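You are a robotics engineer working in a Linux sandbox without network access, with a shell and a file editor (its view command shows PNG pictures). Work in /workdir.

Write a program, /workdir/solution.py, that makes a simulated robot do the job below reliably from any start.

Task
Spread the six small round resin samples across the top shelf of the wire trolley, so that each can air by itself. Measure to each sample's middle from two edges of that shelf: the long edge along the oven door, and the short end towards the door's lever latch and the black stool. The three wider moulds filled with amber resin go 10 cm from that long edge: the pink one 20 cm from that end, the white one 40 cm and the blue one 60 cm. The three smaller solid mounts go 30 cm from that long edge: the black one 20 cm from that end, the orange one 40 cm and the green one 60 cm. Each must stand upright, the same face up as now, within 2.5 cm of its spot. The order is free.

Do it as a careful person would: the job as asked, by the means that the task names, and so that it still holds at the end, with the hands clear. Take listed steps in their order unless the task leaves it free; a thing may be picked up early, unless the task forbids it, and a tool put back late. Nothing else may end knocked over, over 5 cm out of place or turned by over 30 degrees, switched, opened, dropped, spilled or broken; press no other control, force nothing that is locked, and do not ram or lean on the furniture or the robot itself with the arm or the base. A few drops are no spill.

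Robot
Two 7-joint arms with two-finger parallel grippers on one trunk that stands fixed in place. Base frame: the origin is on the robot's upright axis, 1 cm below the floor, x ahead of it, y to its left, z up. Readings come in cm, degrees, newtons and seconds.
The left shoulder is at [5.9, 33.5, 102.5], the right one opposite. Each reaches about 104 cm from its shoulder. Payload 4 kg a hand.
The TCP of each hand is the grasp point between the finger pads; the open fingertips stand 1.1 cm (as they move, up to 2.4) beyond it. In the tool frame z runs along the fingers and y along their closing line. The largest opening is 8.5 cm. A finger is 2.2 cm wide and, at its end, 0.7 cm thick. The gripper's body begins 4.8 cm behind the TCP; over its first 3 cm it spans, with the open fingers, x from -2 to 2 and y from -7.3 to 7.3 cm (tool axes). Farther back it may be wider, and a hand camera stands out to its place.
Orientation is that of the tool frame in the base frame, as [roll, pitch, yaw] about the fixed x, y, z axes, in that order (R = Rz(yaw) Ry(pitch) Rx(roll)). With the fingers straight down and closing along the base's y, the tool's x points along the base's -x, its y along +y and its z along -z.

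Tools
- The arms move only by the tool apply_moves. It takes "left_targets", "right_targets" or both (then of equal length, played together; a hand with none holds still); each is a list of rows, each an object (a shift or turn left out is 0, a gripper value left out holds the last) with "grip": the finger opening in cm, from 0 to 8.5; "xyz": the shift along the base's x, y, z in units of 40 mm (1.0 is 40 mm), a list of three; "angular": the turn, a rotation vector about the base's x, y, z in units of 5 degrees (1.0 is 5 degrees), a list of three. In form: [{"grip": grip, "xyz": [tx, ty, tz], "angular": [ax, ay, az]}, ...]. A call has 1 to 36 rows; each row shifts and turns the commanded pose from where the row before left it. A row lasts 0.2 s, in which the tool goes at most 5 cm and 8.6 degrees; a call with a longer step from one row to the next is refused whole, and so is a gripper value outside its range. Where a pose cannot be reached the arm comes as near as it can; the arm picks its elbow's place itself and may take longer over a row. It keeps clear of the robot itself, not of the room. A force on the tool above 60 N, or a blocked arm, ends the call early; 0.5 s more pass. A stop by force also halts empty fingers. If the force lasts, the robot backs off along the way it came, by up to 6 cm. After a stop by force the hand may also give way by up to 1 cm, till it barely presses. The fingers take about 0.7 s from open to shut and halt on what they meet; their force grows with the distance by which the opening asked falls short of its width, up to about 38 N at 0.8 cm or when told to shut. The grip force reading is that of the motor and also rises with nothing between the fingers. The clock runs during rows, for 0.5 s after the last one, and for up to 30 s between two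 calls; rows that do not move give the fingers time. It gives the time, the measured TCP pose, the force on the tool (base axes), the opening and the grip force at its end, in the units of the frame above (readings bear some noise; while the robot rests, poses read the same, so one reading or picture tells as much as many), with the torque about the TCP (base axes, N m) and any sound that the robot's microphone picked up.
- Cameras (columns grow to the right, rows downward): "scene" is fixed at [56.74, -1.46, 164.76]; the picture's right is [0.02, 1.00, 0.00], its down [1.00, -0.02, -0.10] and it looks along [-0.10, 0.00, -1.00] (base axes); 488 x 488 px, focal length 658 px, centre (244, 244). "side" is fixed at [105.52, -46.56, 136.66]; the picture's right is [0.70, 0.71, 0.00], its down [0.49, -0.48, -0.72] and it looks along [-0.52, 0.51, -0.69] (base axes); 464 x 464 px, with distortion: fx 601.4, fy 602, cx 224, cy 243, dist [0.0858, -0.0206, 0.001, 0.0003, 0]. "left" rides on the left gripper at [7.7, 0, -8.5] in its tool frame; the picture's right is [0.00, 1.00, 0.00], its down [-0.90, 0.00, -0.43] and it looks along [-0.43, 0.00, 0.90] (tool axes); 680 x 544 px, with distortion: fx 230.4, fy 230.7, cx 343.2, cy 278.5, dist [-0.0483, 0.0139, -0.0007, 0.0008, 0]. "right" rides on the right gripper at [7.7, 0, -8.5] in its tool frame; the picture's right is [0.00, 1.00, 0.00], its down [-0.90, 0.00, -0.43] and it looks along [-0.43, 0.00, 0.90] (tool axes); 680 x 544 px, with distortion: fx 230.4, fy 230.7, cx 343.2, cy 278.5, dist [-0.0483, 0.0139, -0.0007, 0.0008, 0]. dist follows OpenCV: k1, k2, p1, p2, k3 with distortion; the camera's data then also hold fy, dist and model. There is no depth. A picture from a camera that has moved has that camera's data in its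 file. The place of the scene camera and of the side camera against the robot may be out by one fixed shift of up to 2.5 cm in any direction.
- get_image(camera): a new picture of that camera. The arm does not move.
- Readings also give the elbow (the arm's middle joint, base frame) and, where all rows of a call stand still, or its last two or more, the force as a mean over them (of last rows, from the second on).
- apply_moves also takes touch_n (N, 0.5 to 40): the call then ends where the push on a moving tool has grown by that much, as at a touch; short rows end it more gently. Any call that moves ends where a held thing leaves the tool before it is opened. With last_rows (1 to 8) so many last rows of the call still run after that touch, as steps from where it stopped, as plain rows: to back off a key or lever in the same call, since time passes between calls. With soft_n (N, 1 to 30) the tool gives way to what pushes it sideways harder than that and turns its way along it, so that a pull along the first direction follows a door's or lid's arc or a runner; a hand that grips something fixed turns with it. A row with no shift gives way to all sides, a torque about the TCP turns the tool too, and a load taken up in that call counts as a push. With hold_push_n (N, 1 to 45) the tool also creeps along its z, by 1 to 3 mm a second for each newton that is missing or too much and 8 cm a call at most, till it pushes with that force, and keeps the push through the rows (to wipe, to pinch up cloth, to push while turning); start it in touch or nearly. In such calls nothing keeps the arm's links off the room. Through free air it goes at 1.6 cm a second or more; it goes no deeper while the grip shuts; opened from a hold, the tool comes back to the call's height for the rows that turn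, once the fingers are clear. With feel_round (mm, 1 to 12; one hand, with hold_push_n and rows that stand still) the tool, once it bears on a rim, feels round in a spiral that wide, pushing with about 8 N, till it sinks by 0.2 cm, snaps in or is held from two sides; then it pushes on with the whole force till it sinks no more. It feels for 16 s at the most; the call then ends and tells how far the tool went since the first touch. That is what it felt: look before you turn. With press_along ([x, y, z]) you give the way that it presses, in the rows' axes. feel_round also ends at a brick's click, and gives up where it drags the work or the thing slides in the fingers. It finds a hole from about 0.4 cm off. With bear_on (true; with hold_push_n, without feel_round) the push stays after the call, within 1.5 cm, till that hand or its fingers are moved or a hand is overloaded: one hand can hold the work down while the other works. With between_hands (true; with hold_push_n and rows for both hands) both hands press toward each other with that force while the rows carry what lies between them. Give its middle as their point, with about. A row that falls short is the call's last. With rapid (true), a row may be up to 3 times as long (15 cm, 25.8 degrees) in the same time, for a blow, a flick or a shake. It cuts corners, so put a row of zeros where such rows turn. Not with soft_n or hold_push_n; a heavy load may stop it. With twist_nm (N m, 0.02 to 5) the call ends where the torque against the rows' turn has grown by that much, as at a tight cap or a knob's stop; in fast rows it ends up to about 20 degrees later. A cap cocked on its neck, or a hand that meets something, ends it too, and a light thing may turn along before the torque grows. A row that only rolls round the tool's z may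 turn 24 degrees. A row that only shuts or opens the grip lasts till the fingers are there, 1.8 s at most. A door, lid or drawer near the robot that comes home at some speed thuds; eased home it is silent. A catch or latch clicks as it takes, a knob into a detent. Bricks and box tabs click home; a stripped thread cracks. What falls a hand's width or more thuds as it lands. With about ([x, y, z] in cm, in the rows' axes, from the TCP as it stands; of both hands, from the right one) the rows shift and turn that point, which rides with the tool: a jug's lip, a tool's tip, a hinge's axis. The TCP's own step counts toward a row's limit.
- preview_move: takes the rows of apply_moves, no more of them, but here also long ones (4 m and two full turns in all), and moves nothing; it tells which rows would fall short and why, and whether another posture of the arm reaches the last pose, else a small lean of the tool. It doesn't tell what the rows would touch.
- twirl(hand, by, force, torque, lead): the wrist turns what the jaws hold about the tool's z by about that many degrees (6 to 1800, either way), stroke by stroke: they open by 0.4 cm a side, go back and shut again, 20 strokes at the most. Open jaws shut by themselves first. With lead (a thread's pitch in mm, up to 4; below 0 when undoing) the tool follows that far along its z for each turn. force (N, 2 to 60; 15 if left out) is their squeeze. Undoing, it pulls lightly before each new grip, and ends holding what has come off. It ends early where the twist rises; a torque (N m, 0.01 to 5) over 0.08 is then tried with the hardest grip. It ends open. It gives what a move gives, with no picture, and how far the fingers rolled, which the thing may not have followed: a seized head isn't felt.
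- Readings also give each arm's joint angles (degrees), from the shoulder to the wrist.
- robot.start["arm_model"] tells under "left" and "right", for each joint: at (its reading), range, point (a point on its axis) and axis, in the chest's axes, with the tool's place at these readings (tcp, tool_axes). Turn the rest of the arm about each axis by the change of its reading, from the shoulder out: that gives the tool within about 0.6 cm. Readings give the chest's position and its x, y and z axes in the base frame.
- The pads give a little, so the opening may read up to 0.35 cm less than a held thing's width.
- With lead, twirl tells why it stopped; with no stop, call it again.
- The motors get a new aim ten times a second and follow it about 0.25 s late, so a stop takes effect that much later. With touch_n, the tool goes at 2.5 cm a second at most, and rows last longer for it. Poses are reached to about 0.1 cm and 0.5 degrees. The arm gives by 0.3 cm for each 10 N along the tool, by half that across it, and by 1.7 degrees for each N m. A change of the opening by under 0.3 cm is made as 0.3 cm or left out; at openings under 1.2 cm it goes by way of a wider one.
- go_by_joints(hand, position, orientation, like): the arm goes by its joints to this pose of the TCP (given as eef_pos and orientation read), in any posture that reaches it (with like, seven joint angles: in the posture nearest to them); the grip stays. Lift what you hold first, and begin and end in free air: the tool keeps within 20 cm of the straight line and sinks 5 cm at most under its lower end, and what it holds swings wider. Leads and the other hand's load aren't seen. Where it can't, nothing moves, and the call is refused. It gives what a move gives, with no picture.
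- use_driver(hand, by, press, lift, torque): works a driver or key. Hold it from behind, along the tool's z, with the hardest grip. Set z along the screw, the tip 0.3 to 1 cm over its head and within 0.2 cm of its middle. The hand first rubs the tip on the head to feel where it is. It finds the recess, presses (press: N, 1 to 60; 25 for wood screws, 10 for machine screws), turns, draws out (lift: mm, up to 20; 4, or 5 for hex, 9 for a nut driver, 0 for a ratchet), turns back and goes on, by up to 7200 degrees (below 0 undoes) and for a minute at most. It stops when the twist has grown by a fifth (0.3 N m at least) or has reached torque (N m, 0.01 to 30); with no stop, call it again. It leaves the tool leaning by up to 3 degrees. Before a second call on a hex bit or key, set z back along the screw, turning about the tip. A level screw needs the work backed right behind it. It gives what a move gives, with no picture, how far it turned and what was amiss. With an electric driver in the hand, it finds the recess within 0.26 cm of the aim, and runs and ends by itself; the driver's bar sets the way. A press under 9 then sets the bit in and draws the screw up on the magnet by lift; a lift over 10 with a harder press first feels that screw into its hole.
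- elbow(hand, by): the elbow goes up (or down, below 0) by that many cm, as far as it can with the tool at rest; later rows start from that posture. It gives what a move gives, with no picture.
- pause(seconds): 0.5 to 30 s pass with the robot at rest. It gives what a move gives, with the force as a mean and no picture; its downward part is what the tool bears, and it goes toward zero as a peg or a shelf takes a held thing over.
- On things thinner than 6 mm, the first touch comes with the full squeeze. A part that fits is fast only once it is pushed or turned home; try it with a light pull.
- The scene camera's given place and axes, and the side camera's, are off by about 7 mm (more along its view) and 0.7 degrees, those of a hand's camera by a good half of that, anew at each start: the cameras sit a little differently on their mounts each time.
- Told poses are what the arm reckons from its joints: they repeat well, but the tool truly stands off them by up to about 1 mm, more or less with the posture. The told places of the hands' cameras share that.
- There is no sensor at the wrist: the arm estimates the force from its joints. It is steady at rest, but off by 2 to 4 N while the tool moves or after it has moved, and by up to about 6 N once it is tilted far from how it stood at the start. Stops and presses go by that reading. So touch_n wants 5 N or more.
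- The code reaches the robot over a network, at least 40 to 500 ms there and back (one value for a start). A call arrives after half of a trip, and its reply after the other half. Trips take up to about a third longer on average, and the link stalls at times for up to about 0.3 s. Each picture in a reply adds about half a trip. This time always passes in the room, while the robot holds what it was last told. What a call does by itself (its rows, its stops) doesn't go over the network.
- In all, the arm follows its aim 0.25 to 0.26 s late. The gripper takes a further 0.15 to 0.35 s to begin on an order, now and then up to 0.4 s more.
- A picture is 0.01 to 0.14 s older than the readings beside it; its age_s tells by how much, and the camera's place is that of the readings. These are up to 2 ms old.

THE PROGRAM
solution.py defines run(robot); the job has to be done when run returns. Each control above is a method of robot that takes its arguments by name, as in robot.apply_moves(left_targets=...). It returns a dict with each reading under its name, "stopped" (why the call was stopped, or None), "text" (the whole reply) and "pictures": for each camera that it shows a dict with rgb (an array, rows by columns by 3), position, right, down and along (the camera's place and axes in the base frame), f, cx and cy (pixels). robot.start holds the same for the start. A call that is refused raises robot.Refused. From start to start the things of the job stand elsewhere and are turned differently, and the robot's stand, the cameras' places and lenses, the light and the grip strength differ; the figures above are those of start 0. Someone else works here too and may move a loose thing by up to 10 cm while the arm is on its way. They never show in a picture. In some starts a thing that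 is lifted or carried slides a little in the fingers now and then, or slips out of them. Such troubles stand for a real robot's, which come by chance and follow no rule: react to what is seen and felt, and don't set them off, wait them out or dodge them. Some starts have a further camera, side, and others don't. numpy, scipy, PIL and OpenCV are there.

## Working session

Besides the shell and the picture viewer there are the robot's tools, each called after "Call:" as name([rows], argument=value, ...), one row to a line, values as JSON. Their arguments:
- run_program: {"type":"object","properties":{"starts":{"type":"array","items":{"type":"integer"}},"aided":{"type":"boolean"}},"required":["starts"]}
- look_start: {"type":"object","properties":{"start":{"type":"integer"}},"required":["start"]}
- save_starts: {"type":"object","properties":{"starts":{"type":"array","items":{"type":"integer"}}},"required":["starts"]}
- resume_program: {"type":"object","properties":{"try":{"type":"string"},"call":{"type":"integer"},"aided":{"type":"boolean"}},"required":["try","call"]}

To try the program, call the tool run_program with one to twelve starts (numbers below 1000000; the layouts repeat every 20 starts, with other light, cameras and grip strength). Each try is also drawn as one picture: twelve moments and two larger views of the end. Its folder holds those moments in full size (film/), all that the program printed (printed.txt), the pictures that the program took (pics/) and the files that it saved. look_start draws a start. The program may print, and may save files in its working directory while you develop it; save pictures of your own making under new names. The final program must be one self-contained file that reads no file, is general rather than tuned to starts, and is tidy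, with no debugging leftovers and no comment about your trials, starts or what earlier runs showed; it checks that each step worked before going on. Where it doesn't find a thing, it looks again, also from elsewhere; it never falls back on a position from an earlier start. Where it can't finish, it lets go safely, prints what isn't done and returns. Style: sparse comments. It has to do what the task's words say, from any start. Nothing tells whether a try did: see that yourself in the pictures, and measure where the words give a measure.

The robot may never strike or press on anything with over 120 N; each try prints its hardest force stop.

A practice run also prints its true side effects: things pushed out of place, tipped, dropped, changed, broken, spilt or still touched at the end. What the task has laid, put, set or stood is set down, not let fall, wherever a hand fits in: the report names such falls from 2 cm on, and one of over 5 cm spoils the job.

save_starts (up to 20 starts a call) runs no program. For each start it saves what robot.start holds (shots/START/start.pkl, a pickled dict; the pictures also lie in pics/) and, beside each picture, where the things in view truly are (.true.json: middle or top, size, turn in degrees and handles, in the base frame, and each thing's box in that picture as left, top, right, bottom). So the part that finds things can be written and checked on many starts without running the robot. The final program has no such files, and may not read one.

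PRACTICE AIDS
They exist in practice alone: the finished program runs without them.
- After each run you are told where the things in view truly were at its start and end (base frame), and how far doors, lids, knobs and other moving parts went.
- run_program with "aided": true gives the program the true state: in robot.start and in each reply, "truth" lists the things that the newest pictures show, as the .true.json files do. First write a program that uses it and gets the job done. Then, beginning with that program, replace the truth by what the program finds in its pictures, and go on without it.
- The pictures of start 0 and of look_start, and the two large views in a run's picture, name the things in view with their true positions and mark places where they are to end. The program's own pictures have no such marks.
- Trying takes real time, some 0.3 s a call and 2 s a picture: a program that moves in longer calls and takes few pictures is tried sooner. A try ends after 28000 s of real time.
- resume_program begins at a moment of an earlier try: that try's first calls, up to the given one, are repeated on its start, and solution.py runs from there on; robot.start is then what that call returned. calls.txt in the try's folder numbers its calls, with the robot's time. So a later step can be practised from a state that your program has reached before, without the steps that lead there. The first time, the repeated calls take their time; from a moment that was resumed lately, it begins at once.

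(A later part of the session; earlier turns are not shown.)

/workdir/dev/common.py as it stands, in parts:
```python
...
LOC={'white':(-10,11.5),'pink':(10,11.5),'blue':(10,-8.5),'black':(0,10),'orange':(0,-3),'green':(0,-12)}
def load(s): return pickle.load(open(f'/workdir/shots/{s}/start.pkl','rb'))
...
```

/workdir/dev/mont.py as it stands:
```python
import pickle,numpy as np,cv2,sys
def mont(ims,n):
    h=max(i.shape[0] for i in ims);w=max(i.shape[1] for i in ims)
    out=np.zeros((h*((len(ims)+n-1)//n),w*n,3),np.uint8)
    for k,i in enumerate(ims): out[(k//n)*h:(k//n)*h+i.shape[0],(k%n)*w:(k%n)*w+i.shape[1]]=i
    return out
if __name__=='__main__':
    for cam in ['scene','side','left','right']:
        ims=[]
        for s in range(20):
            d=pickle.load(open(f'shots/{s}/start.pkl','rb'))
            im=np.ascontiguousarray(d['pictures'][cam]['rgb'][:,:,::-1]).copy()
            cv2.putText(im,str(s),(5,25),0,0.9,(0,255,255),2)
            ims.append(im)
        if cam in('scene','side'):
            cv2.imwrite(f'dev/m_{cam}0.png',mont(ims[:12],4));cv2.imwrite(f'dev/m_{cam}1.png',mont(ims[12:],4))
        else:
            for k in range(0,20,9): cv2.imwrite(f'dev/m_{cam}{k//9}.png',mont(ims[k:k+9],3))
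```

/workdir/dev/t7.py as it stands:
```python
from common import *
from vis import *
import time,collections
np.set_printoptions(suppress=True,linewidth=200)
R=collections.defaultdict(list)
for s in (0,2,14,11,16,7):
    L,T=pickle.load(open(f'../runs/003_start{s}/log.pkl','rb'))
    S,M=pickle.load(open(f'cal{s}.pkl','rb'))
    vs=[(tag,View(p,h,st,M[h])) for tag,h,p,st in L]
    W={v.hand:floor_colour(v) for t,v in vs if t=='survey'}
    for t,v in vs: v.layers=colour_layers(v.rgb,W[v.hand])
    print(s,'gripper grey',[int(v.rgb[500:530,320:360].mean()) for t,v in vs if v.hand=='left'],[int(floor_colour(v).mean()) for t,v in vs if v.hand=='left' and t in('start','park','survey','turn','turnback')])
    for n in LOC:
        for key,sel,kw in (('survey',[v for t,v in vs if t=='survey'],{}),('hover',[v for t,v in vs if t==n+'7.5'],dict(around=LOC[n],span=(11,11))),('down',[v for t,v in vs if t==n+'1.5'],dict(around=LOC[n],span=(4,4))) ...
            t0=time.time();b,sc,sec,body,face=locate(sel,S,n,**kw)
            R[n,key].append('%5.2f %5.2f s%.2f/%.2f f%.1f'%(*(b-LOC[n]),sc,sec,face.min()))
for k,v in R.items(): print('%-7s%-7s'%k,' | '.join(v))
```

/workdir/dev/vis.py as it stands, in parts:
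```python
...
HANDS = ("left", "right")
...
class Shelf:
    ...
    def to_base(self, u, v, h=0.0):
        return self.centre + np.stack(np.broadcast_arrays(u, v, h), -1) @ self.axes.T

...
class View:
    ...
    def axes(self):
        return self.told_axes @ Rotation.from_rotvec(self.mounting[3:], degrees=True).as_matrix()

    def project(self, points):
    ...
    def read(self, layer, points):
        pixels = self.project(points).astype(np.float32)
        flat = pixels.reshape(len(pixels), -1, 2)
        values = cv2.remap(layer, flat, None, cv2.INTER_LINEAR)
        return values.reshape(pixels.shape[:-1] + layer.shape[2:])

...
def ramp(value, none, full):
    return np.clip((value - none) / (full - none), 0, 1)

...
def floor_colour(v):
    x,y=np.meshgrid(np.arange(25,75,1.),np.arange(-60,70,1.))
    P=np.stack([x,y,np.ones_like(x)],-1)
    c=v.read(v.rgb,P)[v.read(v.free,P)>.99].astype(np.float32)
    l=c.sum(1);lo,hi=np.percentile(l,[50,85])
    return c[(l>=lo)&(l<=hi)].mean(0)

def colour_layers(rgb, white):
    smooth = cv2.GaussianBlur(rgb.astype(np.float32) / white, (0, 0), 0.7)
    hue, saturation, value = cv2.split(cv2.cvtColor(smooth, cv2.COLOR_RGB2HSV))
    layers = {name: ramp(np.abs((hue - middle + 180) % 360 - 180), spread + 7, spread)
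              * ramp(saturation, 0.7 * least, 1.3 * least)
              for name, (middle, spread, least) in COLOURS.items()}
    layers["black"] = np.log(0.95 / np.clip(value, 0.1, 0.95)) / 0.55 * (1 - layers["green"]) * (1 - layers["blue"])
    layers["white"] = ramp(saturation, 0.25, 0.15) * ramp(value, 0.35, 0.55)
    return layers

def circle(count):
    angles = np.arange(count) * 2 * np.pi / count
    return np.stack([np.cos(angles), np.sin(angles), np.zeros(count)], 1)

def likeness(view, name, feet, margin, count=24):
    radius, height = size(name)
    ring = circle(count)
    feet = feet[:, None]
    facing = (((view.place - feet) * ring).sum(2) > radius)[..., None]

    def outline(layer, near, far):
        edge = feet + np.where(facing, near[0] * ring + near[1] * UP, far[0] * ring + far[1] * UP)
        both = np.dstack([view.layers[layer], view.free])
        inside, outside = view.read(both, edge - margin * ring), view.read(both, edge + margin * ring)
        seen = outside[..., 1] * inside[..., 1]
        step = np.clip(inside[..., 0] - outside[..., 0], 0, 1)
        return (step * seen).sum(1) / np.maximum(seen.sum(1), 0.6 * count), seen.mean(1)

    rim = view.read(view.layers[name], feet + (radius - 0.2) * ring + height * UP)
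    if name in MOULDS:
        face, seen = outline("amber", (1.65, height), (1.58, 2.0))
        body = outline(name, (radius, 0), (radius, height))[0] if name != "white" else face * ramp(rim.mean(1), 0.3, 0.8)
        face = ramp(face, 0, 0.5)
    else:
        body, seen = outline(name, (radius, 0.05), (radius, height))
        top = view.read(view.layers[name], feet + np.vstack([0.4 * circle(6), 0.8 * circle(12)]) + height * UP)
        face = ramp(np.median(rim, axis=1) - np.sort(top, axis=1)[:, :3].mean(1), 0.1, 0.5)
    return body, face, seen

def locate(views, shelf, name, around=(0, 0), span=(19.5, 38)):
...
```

```bash
cd /workdir/dev; python3 - <<'E'
s=open('vis.py').read()
s=s.replace("""        step = np.clip(inside[..., 0] - outside[..., 0], 0, 1)
        return (step * seen).sum(1) / np.maximum(seen.sum(1), 0.6 * count), seen.mean(1)""","""        step = np.clip(inside[..., 0] - outside[..., 0], -1, 1)
        return np.maximum((step * seen).sum(1), 0) / np.maximum(seen.sum(1), 0.6 * count), seen.mean(1)""")
s=s.replace("""        face = ramp(np.median(rim""","""        body = body * ramp(np.quantile(rim, 0.25, axis=1), -0.3, 0.7)
        face = ramp(np.median(rim""")
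s=s.replace("ramp(saturation, 0.25, 0.15) * ramp(value, 0.35, 0.55)","ramp(saturation, 0.25, 0.15) * ramp(value, 0.35, 0.55) * (1 - layers['pink'])")
open('vis.py','w').write(s)
E
python3 t7.py | grep "black\|survey"; cat > t8.py <<'E'
from common import *
from vis import *
import time,collections,sys
R=collections.defaultdict(list)
for s in range(60):
    if s in(28,42):continue
    d=load(s);S,M=pickle.load(open(f'st{s}.pkl','rb'))
    vs=[View(d['pictures'][h],h,d,M[h]) for h in HANDS]
    for v in vs: v.layers=colour_layers(v.rgb,floor_colour(v))
    for n in LOC:
        b,sc,sec,body,face=locate(vs,S,n)
        e=np.linalg.norm(b-LOC[n]);R[n].append((sc,sec))
        if e>.6 or sc<1.6*sec or sc<.35: print(s,n,b.round(1),'%.2f %.2f'%(sc,sec),body.round(2),face.round(2))
for n,r in R.items(): print(n,np.percentile(r,[5,50,95],axis=0).T.round(2).tolist())
E
time python3 t8.py
```

```text
white  survey   0.04 -0.02 s0.85/0.17 f1.0 |  0.04  0.04 s0.88/0.04 f1.0 |  0.04  0.04 s0.68/0.15 f1.0 |  0.04  0.04 s0.83/0.07 f1.0 |  0.04  0.04 s0.87/0.05 f1.0 |  0.04 -0.08 s0.31/0.22 f0.1
pink   survey   0.10  0.04 s0.61/0.14 f0.8 |  0.04 -0.02 s0.67/0.14 f1.0 | -0.02 -0.02 s0.74/0.15 f1.0 |  0.04 -0.02 s0.43/0.08 f0.2 | -0.02 -0.02 s0.77/0.11 f1.0 |  0.10 -0.02 s0.79/0.13 f1.0
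blue   survey  -0.02 -0.02 s0.80/0.09 f1.0 |  0.04 -0.02 s0.84/0.08 f1.0 |  0.04 -0.02 s0.76/0.06 f0.9 |  0.04  0.04 s0.85/0.06 f1.0 | -0.02 -0.08 s0.76/0.08 f1.0 |  0.04 -0.08 s0.74/0.09 f1.0
black  survey   0.04 -0.06 s0.83/0.32 f1.0 |  0.10 -0.06 s0.66/0.58 f1.0 |  0.04 -0.00 s0.84/0.37 f1.0 |  0.04 -0.00 s0.87/0.36 f1.0 |  0.04 -0.00 s0.85/0.40 f1.0 |  0.10 -0.06 s0.88/0.42 f1.0
black  hover    0.08 -0.08 s0.96/0.44 f1.0 |  0.08  0.02 s0.90/0.37 f1.0 |  0.14  0.02 s0.83/0.42 f1.0 |  0.02  0.02 s0.95/0.47 f1.0 | -0.04  0.08 s0.79/0.73 f1.0 |  0.32 -0.08 s0.97/0.49 f1.0
black  down    -0.00  0.06 s1.00/0.45 f1.0 | -0.00  0.00 s0.97/0.36 f1.0 |  0.18 -0.06 s0.98/0.42 f1.0 | -0.00 -0.06 s0.94/0.24 f1.0 | -0.12  0.00 s0.91/0.58 f1.0 |  0.28 -0.06 s0.95/0.44 f1.0
orange survey   0.10 -0.02 s0.85/0.05 f1.0 | -0.02  0.04 s0.70/0.04 f1.0 |  0.04  0.04 s0.76/0.02 f1.0 |  0.04  0.04 s0.93/0.07 f1.0 |  0.04 -0.02 s0.80/0.03 f1.0 |  0.10 -0.02 s0.92/0.03 f1.0
green  survey  -0.02  0.06 s0.52/0.01 f1.0 |  0.04 -0.00 s0.81/0.01 f1.0 |  0.04 -0.00 s0.83/0.01 f1.0 | -0.02 -0.00 s0.84/0.01 f1.0 |  0.04 -0.00 s0.92/0.01 f1.0 |  0.04 -0.00 s0.89/0.01 f1.0
1 white [-10.   11.4] 0.25 0.18 [0.99 0.  ] [1. 0.]
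1 pink [ -3.2 -31.9] 0.06 0.07 [0.   0.27] [0. 0.]
1 blue [10.  -8.6] 0.22 0.23 [0.89 0.  ] [1. 0.]
1 black [  4.2 -30.5] 0.35 0.36 [0.   0.59] [0. 1.]
1 orange [-2.3 -2.9] 0.27 0.05 [0.02 0.91] [0. 1.]
1 green [ -2.4 -11.9] 0.23 0.06 [0.02 0.79] [0. 1.]
2 black [-2.1 28.7] 0.32 0.41 [0.38 0.35] [1.   0.56]
5 pink [10.  11.5] 0.34 0.14 [0.57 0.31] [1. 0.]
7 blue [10.2 -8.3] 0.27 0.06 [0.03 0.46] [0. 1.]
7 black [-0.1 10. ] 0.64 0.42 [0.77 0.67] [1. 1.]
9 black [11.9 -3. ] 0.27 0.33 [0.46 0.  ] [1. 0.]
9 green [  0.1 -11.8] 0.31 0.01 [0.22 0.64] [1. 1.]
12 white [10.3 -8.6] 0.04 0.04 [0.06 0.04] [0.37 0.9 ]
12 green [ -0.  -12.2] 0.08 0.01 [0.   0.15] [0.   0.83]
14 green [ -0.1 -11.9] 0.06 0.01 [0.18 0.01] [1. 0.]
15 green [ -0. -12.] 0.31 0.01 [0.53 0.08] [1. 1.]
18 pink [ 9.9 11.4] 0.35 0.11 [0.8  0.02] [1. 0.]
22 blue [ 9.9 -8.6] 0.09 0.05 [0.69 0.  ] [0.59 0.  ]
22 black [-0. 10.] 0.53 0.41 [0.58 0.48] [1. 1.]
31 black [-0.   9.9] 0.81 0.51 [0.89 0.73] [1. 1.]
34 white [10.  -8.2] 0.04 0.04 [0.   0.16] [0.18 1.  ]
34 green [ -0.1 -11.9] 0.02 0.01 [0.21 0.02] [0. 0.]
35 blue [ 7.1 -5.9] 0.04 0.04 [0.18 0.  ] [0. 0.]
37 blue [10.  -8.6] 0.33 0.05 [0.79 0.08] [1.   0.78]
37 black [ 0.1 10. ] 0.55 0.46 [0.73 0.4 ] [1. 1.]
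39 black [0.  9.9] 0.76 0.48 [0.71 0.8 ] [1. 1.]
41 black [1.9 7.7] 0.20 0.30 [0.14 0.28] [1. 1.]
44 pink [ -0.9 -31.9] 0.09 0.06 [0.16 0.25] [0. 0.]
44 black [-0.   9.9] 0.38 0.32 [0.38 0.38] [1. 1.]
45 blue [ 6.1 -7.8] 0.03 0.02 [0.12 0.  ] [0. 0.]
47 pink [ 9.4 11.4] 0.18 0.09 [0.41 0.  ] [0.54 0.  ]
48 black [0.1 9.9] 0.44 0.30 [0.79 0.19] [1. 1.]
49 blue [10.8 -9.5] 0.04 0.05 [0.   0.13] [0.   0.23]
54 black [-0. 10.] 0.56 0.39 [0.8  0.36] [1. 1.]
54 green [  0. -12.] 0.13 0.01 [0.52 0.  ] [1. 0.]
55 black [-5. 10.] 0.21 0.24 [0.18 0.26] [0.91 1.  ]
56 pink [ -0.9 -31.9] 0.06 0.08 [0.04 0.27] [0. 0.]
58 blue [ 5.5 -5.9] 0.01 0.00 [0.04 0.  ] [0. 0.]
58 black [-0.  10.1] 0.43 0.30 [0.31 0.72] [0. 1.]
white [[0.53, 0.81, 0.92], [0.04, 0.1, 0.18]]
pink [[0.16, 0.6, 0.88], [0.06, 0.09, 0.14]]
blue [[0.04, 0.68, 0.93], [0.04, 0.07, 0.09]]
black [[0.31, 0.73, 0.88], [0.28, 0.37, 0.48]]
orange [[0.45, 0.85, 0.95], [0.02, 0.05, 0.11]]
green [[0.12, 0.78, 0.92], [0.01, 0.01, 0.02]]
real	1m10.414s
user	0m55.844s
sys	0m16.647s
```

```bash
cd /workdir/dev; cat > t9.py <<'E'
from common import *
from vis import *
from mont import mont
ims=[]
for s,tags in ((2,['survey']),(16,['black7.5']),(16,['black1.5'])):
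    L,T=pickle.load(open(f'../runs/003_start{s}/log.pkl','rb'))
    S,M=pickle.load(open(f'cal{s}.pkl','rb'))
    vs=[(tag,View(p,h,st,M[h])) for tag,h,p,st in L]
    W={v.hand:floor_colour(v) for t,v in vs if t=='survey'}
    sel=[v for t,v in vs if t in tags]
    for v in sel: v.layers=colour_layers(v.rgb,W[v.hand])
    g=np.stack(np.meshgrid(np.arange(-19,19,.3),np.arange(-38,38,.3)),-1).reshape(-1,2)
    sc=np.mean([np.sqrt(b*(.4+.6*f)) for b,f,_ in [likeness(v,'black',S.to_base(*g.T),.35,12) for v in sel]],0)**2
    pk=[]
    for i in range(4):
        k=sc.argmax();pk.append((g[k],sc[k]));sc[np.linalg.norm(g-g[k],axis=1)<2.5]=0
        print(s,tags,pk[-1],locate(sel,S,'black',g[k],(.4,.4))[1])
    for v in sel:
        im=v.rgb[:,:,::-1].copy()
        for q,c in pk:
            x,y=v.project(S.to_base(*q,1)).astype(int);cv2.circle(im,(x,y),2,(0,0,255),-1);cv2.putText(im,'%.2f'%c,(x+10,y-10),0,.5,(0,255,255))
        ims.append(im)
cv2.imwrite('t.png',mont(ims,2))
E
python3 t9.py
```

```text
2 ['survey'] (array([ 0.2, 10. ]), np.float32(0.64399153)) 0.660905
2 ['survey'] (array([ 5.3, 26.2]), np.float32(0.5718127)) 0.40987545
2 ['survey'] (array([ 12.5, -14. ]), np.float32(0.34294435)) 0.24937221
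2 ['survey'] (array([ 12.5, -24.5]), np.float32(0.30481422)) 0.24130318
16 ['black7.5'] (array([ 0.2, 10. ]), np.float32(0.80089194)) 0.7922099
16 ['black7.5'] (array([-3.7, 29.5]), np.float32(0.7413314)) 0.6725298
16 ['black7.5'] (array([ 0.2, 16.6]), np.float32(0.73356915)) 0.5650383
16 ['black7.5'] (array([17.3,  7. ]), np.float32(0.7277543)) 0.523077
16 ['black1.5'] (array([ 0.2, 10. ]), np.float32(0.8821704)) 0.8961499
16 ['black1.5'] (array([ 2.3, -0.8]), np.float32(0.73366284)) 0.25498304
16 ['black1.5'] (array([-2.5, 13.9]), np.float32(0.69899154)) 0.610208
16 ['black1.5'] (array([ 5.3, -4.1]), np.float32(0.69444454)) 0.1626267
```

View /workdir/dev/t.png

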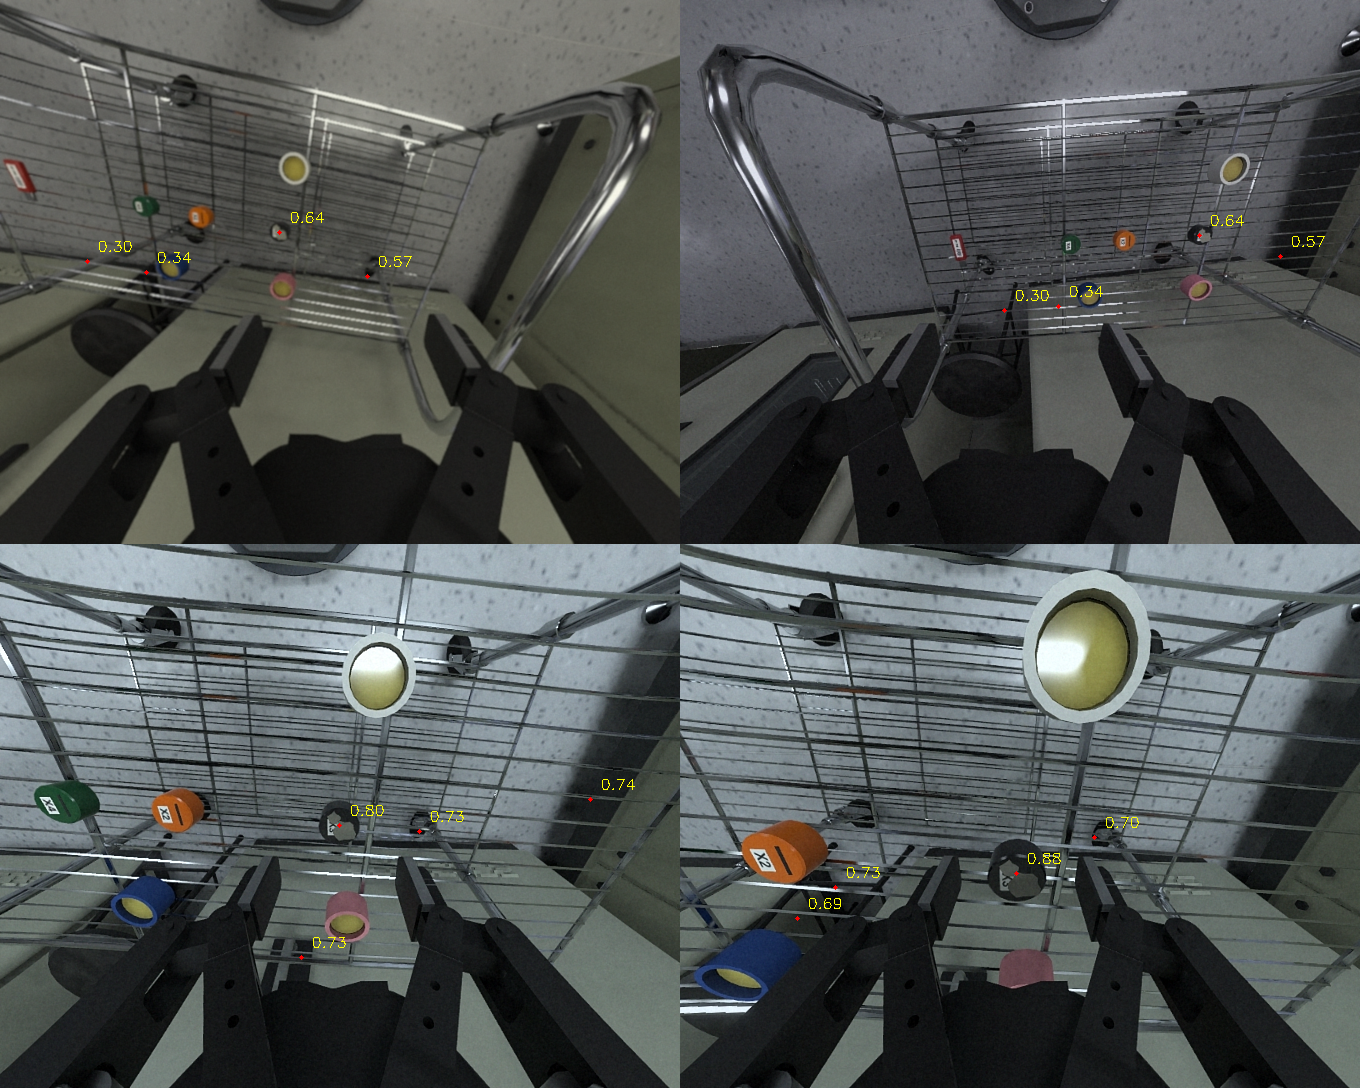

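```bash
cd /workdir/dev; cat > t10.py <<'E'
from common import *
from vis import *
from mont import mont
np.set_printoptions(suppress=True,linewidth=220)
ims=[]
for n in ('black','green','orange'):
  acc=[];pol=[]
  for s in (0,2,14,11,16):
    L,T=pickle.load(open(f'../runs/003_start{s}/log.pkl','rb'))
    S,M=pickle.load(open(f'cal{s}.pkl','rb'))
    vs=[(tag,View(p,h,st,M[h])) for tag,h,p,st in L]
    W={v.hand:floor_colour(v) for t,v in vs if t=='survey'}
    for t,v in vs:
        if t.startswith(n):
            v.layers=colour_layers(v.rgb,W[v.hand]);b=locate([v],S,n,LOC[n],(1,1))[0]
            a,c=np.meshgrid(np.arange(-2,2,.01),np.arange(-2,2,.01),indexing='ij')
            acc.append(v.read(v.rgb/W[v.hand],S.to_base(b[0]+a,b[1]+c,1.8)))
            pol.append(v.read(v.rgb/W[v.hand],S.to_base(*b,1.8)+np.array([0,.25,.5,.75,1,1.2,1.38])[:,None,None]*(circle(24)@S.axes.T)).mean(2))
  ims.append(np.clip(np.mean(acc,0)[:,:,::-1]*200,0,255).astype(np.uint8))
  if n=='black':print(np.mean(pol,0).round(1))
cv2.imwrite('t.png',mont(ims,3))
E
python3 t10.py
```

```text
[[0.6 0.6 0.6 0.6 0.6 0.6 0.6 0.6 0.6 0.6 0.6 0.6 0.6 0.6 0.6 0.6 0.6 0.6 0.6 0.6 0.6 0.6 0.6 0.6]
 [0.5 0.5 0.5 0.5 0.5 0.5 0.6 0.6 0.6 0.6 0.6 0.6 0.6 0.6 0.6 0.6 0.6 0.6 0.6 0.5 0.5 0.5 0.5 0.5]
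 [0.5 0.5 0.5 0.5 0.5 0.5 0.6 0.6 0.6 0.6 0.5 0.5 0.6 0.6 0.6 0.7 0.5 0.7 0.9 0.7 0.6 0.5 0.5 0.5]
 [0.5 0.5 0.5 0.5 0.5 0.6 0.6 0.6 0.6 0.4 0.2 0.2 0.4 0.6 0.6 0.6 0.6 0.7 0.8 0.7 0.6 0.8 0.6 0.5]
 [0.4 0.5 0.5 0.5 0.5 0.5 0.5 0.5 0.4 0.2 0.2 0.2 0.3 0.6 0.6 0.6 0.8 0.6 0.4 0.5 0.7 0.6 0.3 0.3]
 [0.3 0.2 0.3 0.5 0.5 0.5 0.3 0.2 0.2 0.2 0.2 0.2 0.2 0.4 0.6 0.6 0.3 0.2 0.2 0.2 0.2 0.3 0.2 0.2]
 [0.3 0.4 0.3 0.4 0.5 0.3 0.2 0.2 0.2 0.2 0.2 0.2 0.2 0.2 0.4 0.3 0.2 0.2 0.2 0.2 0.2 0.3 0.3 0.3]]
```

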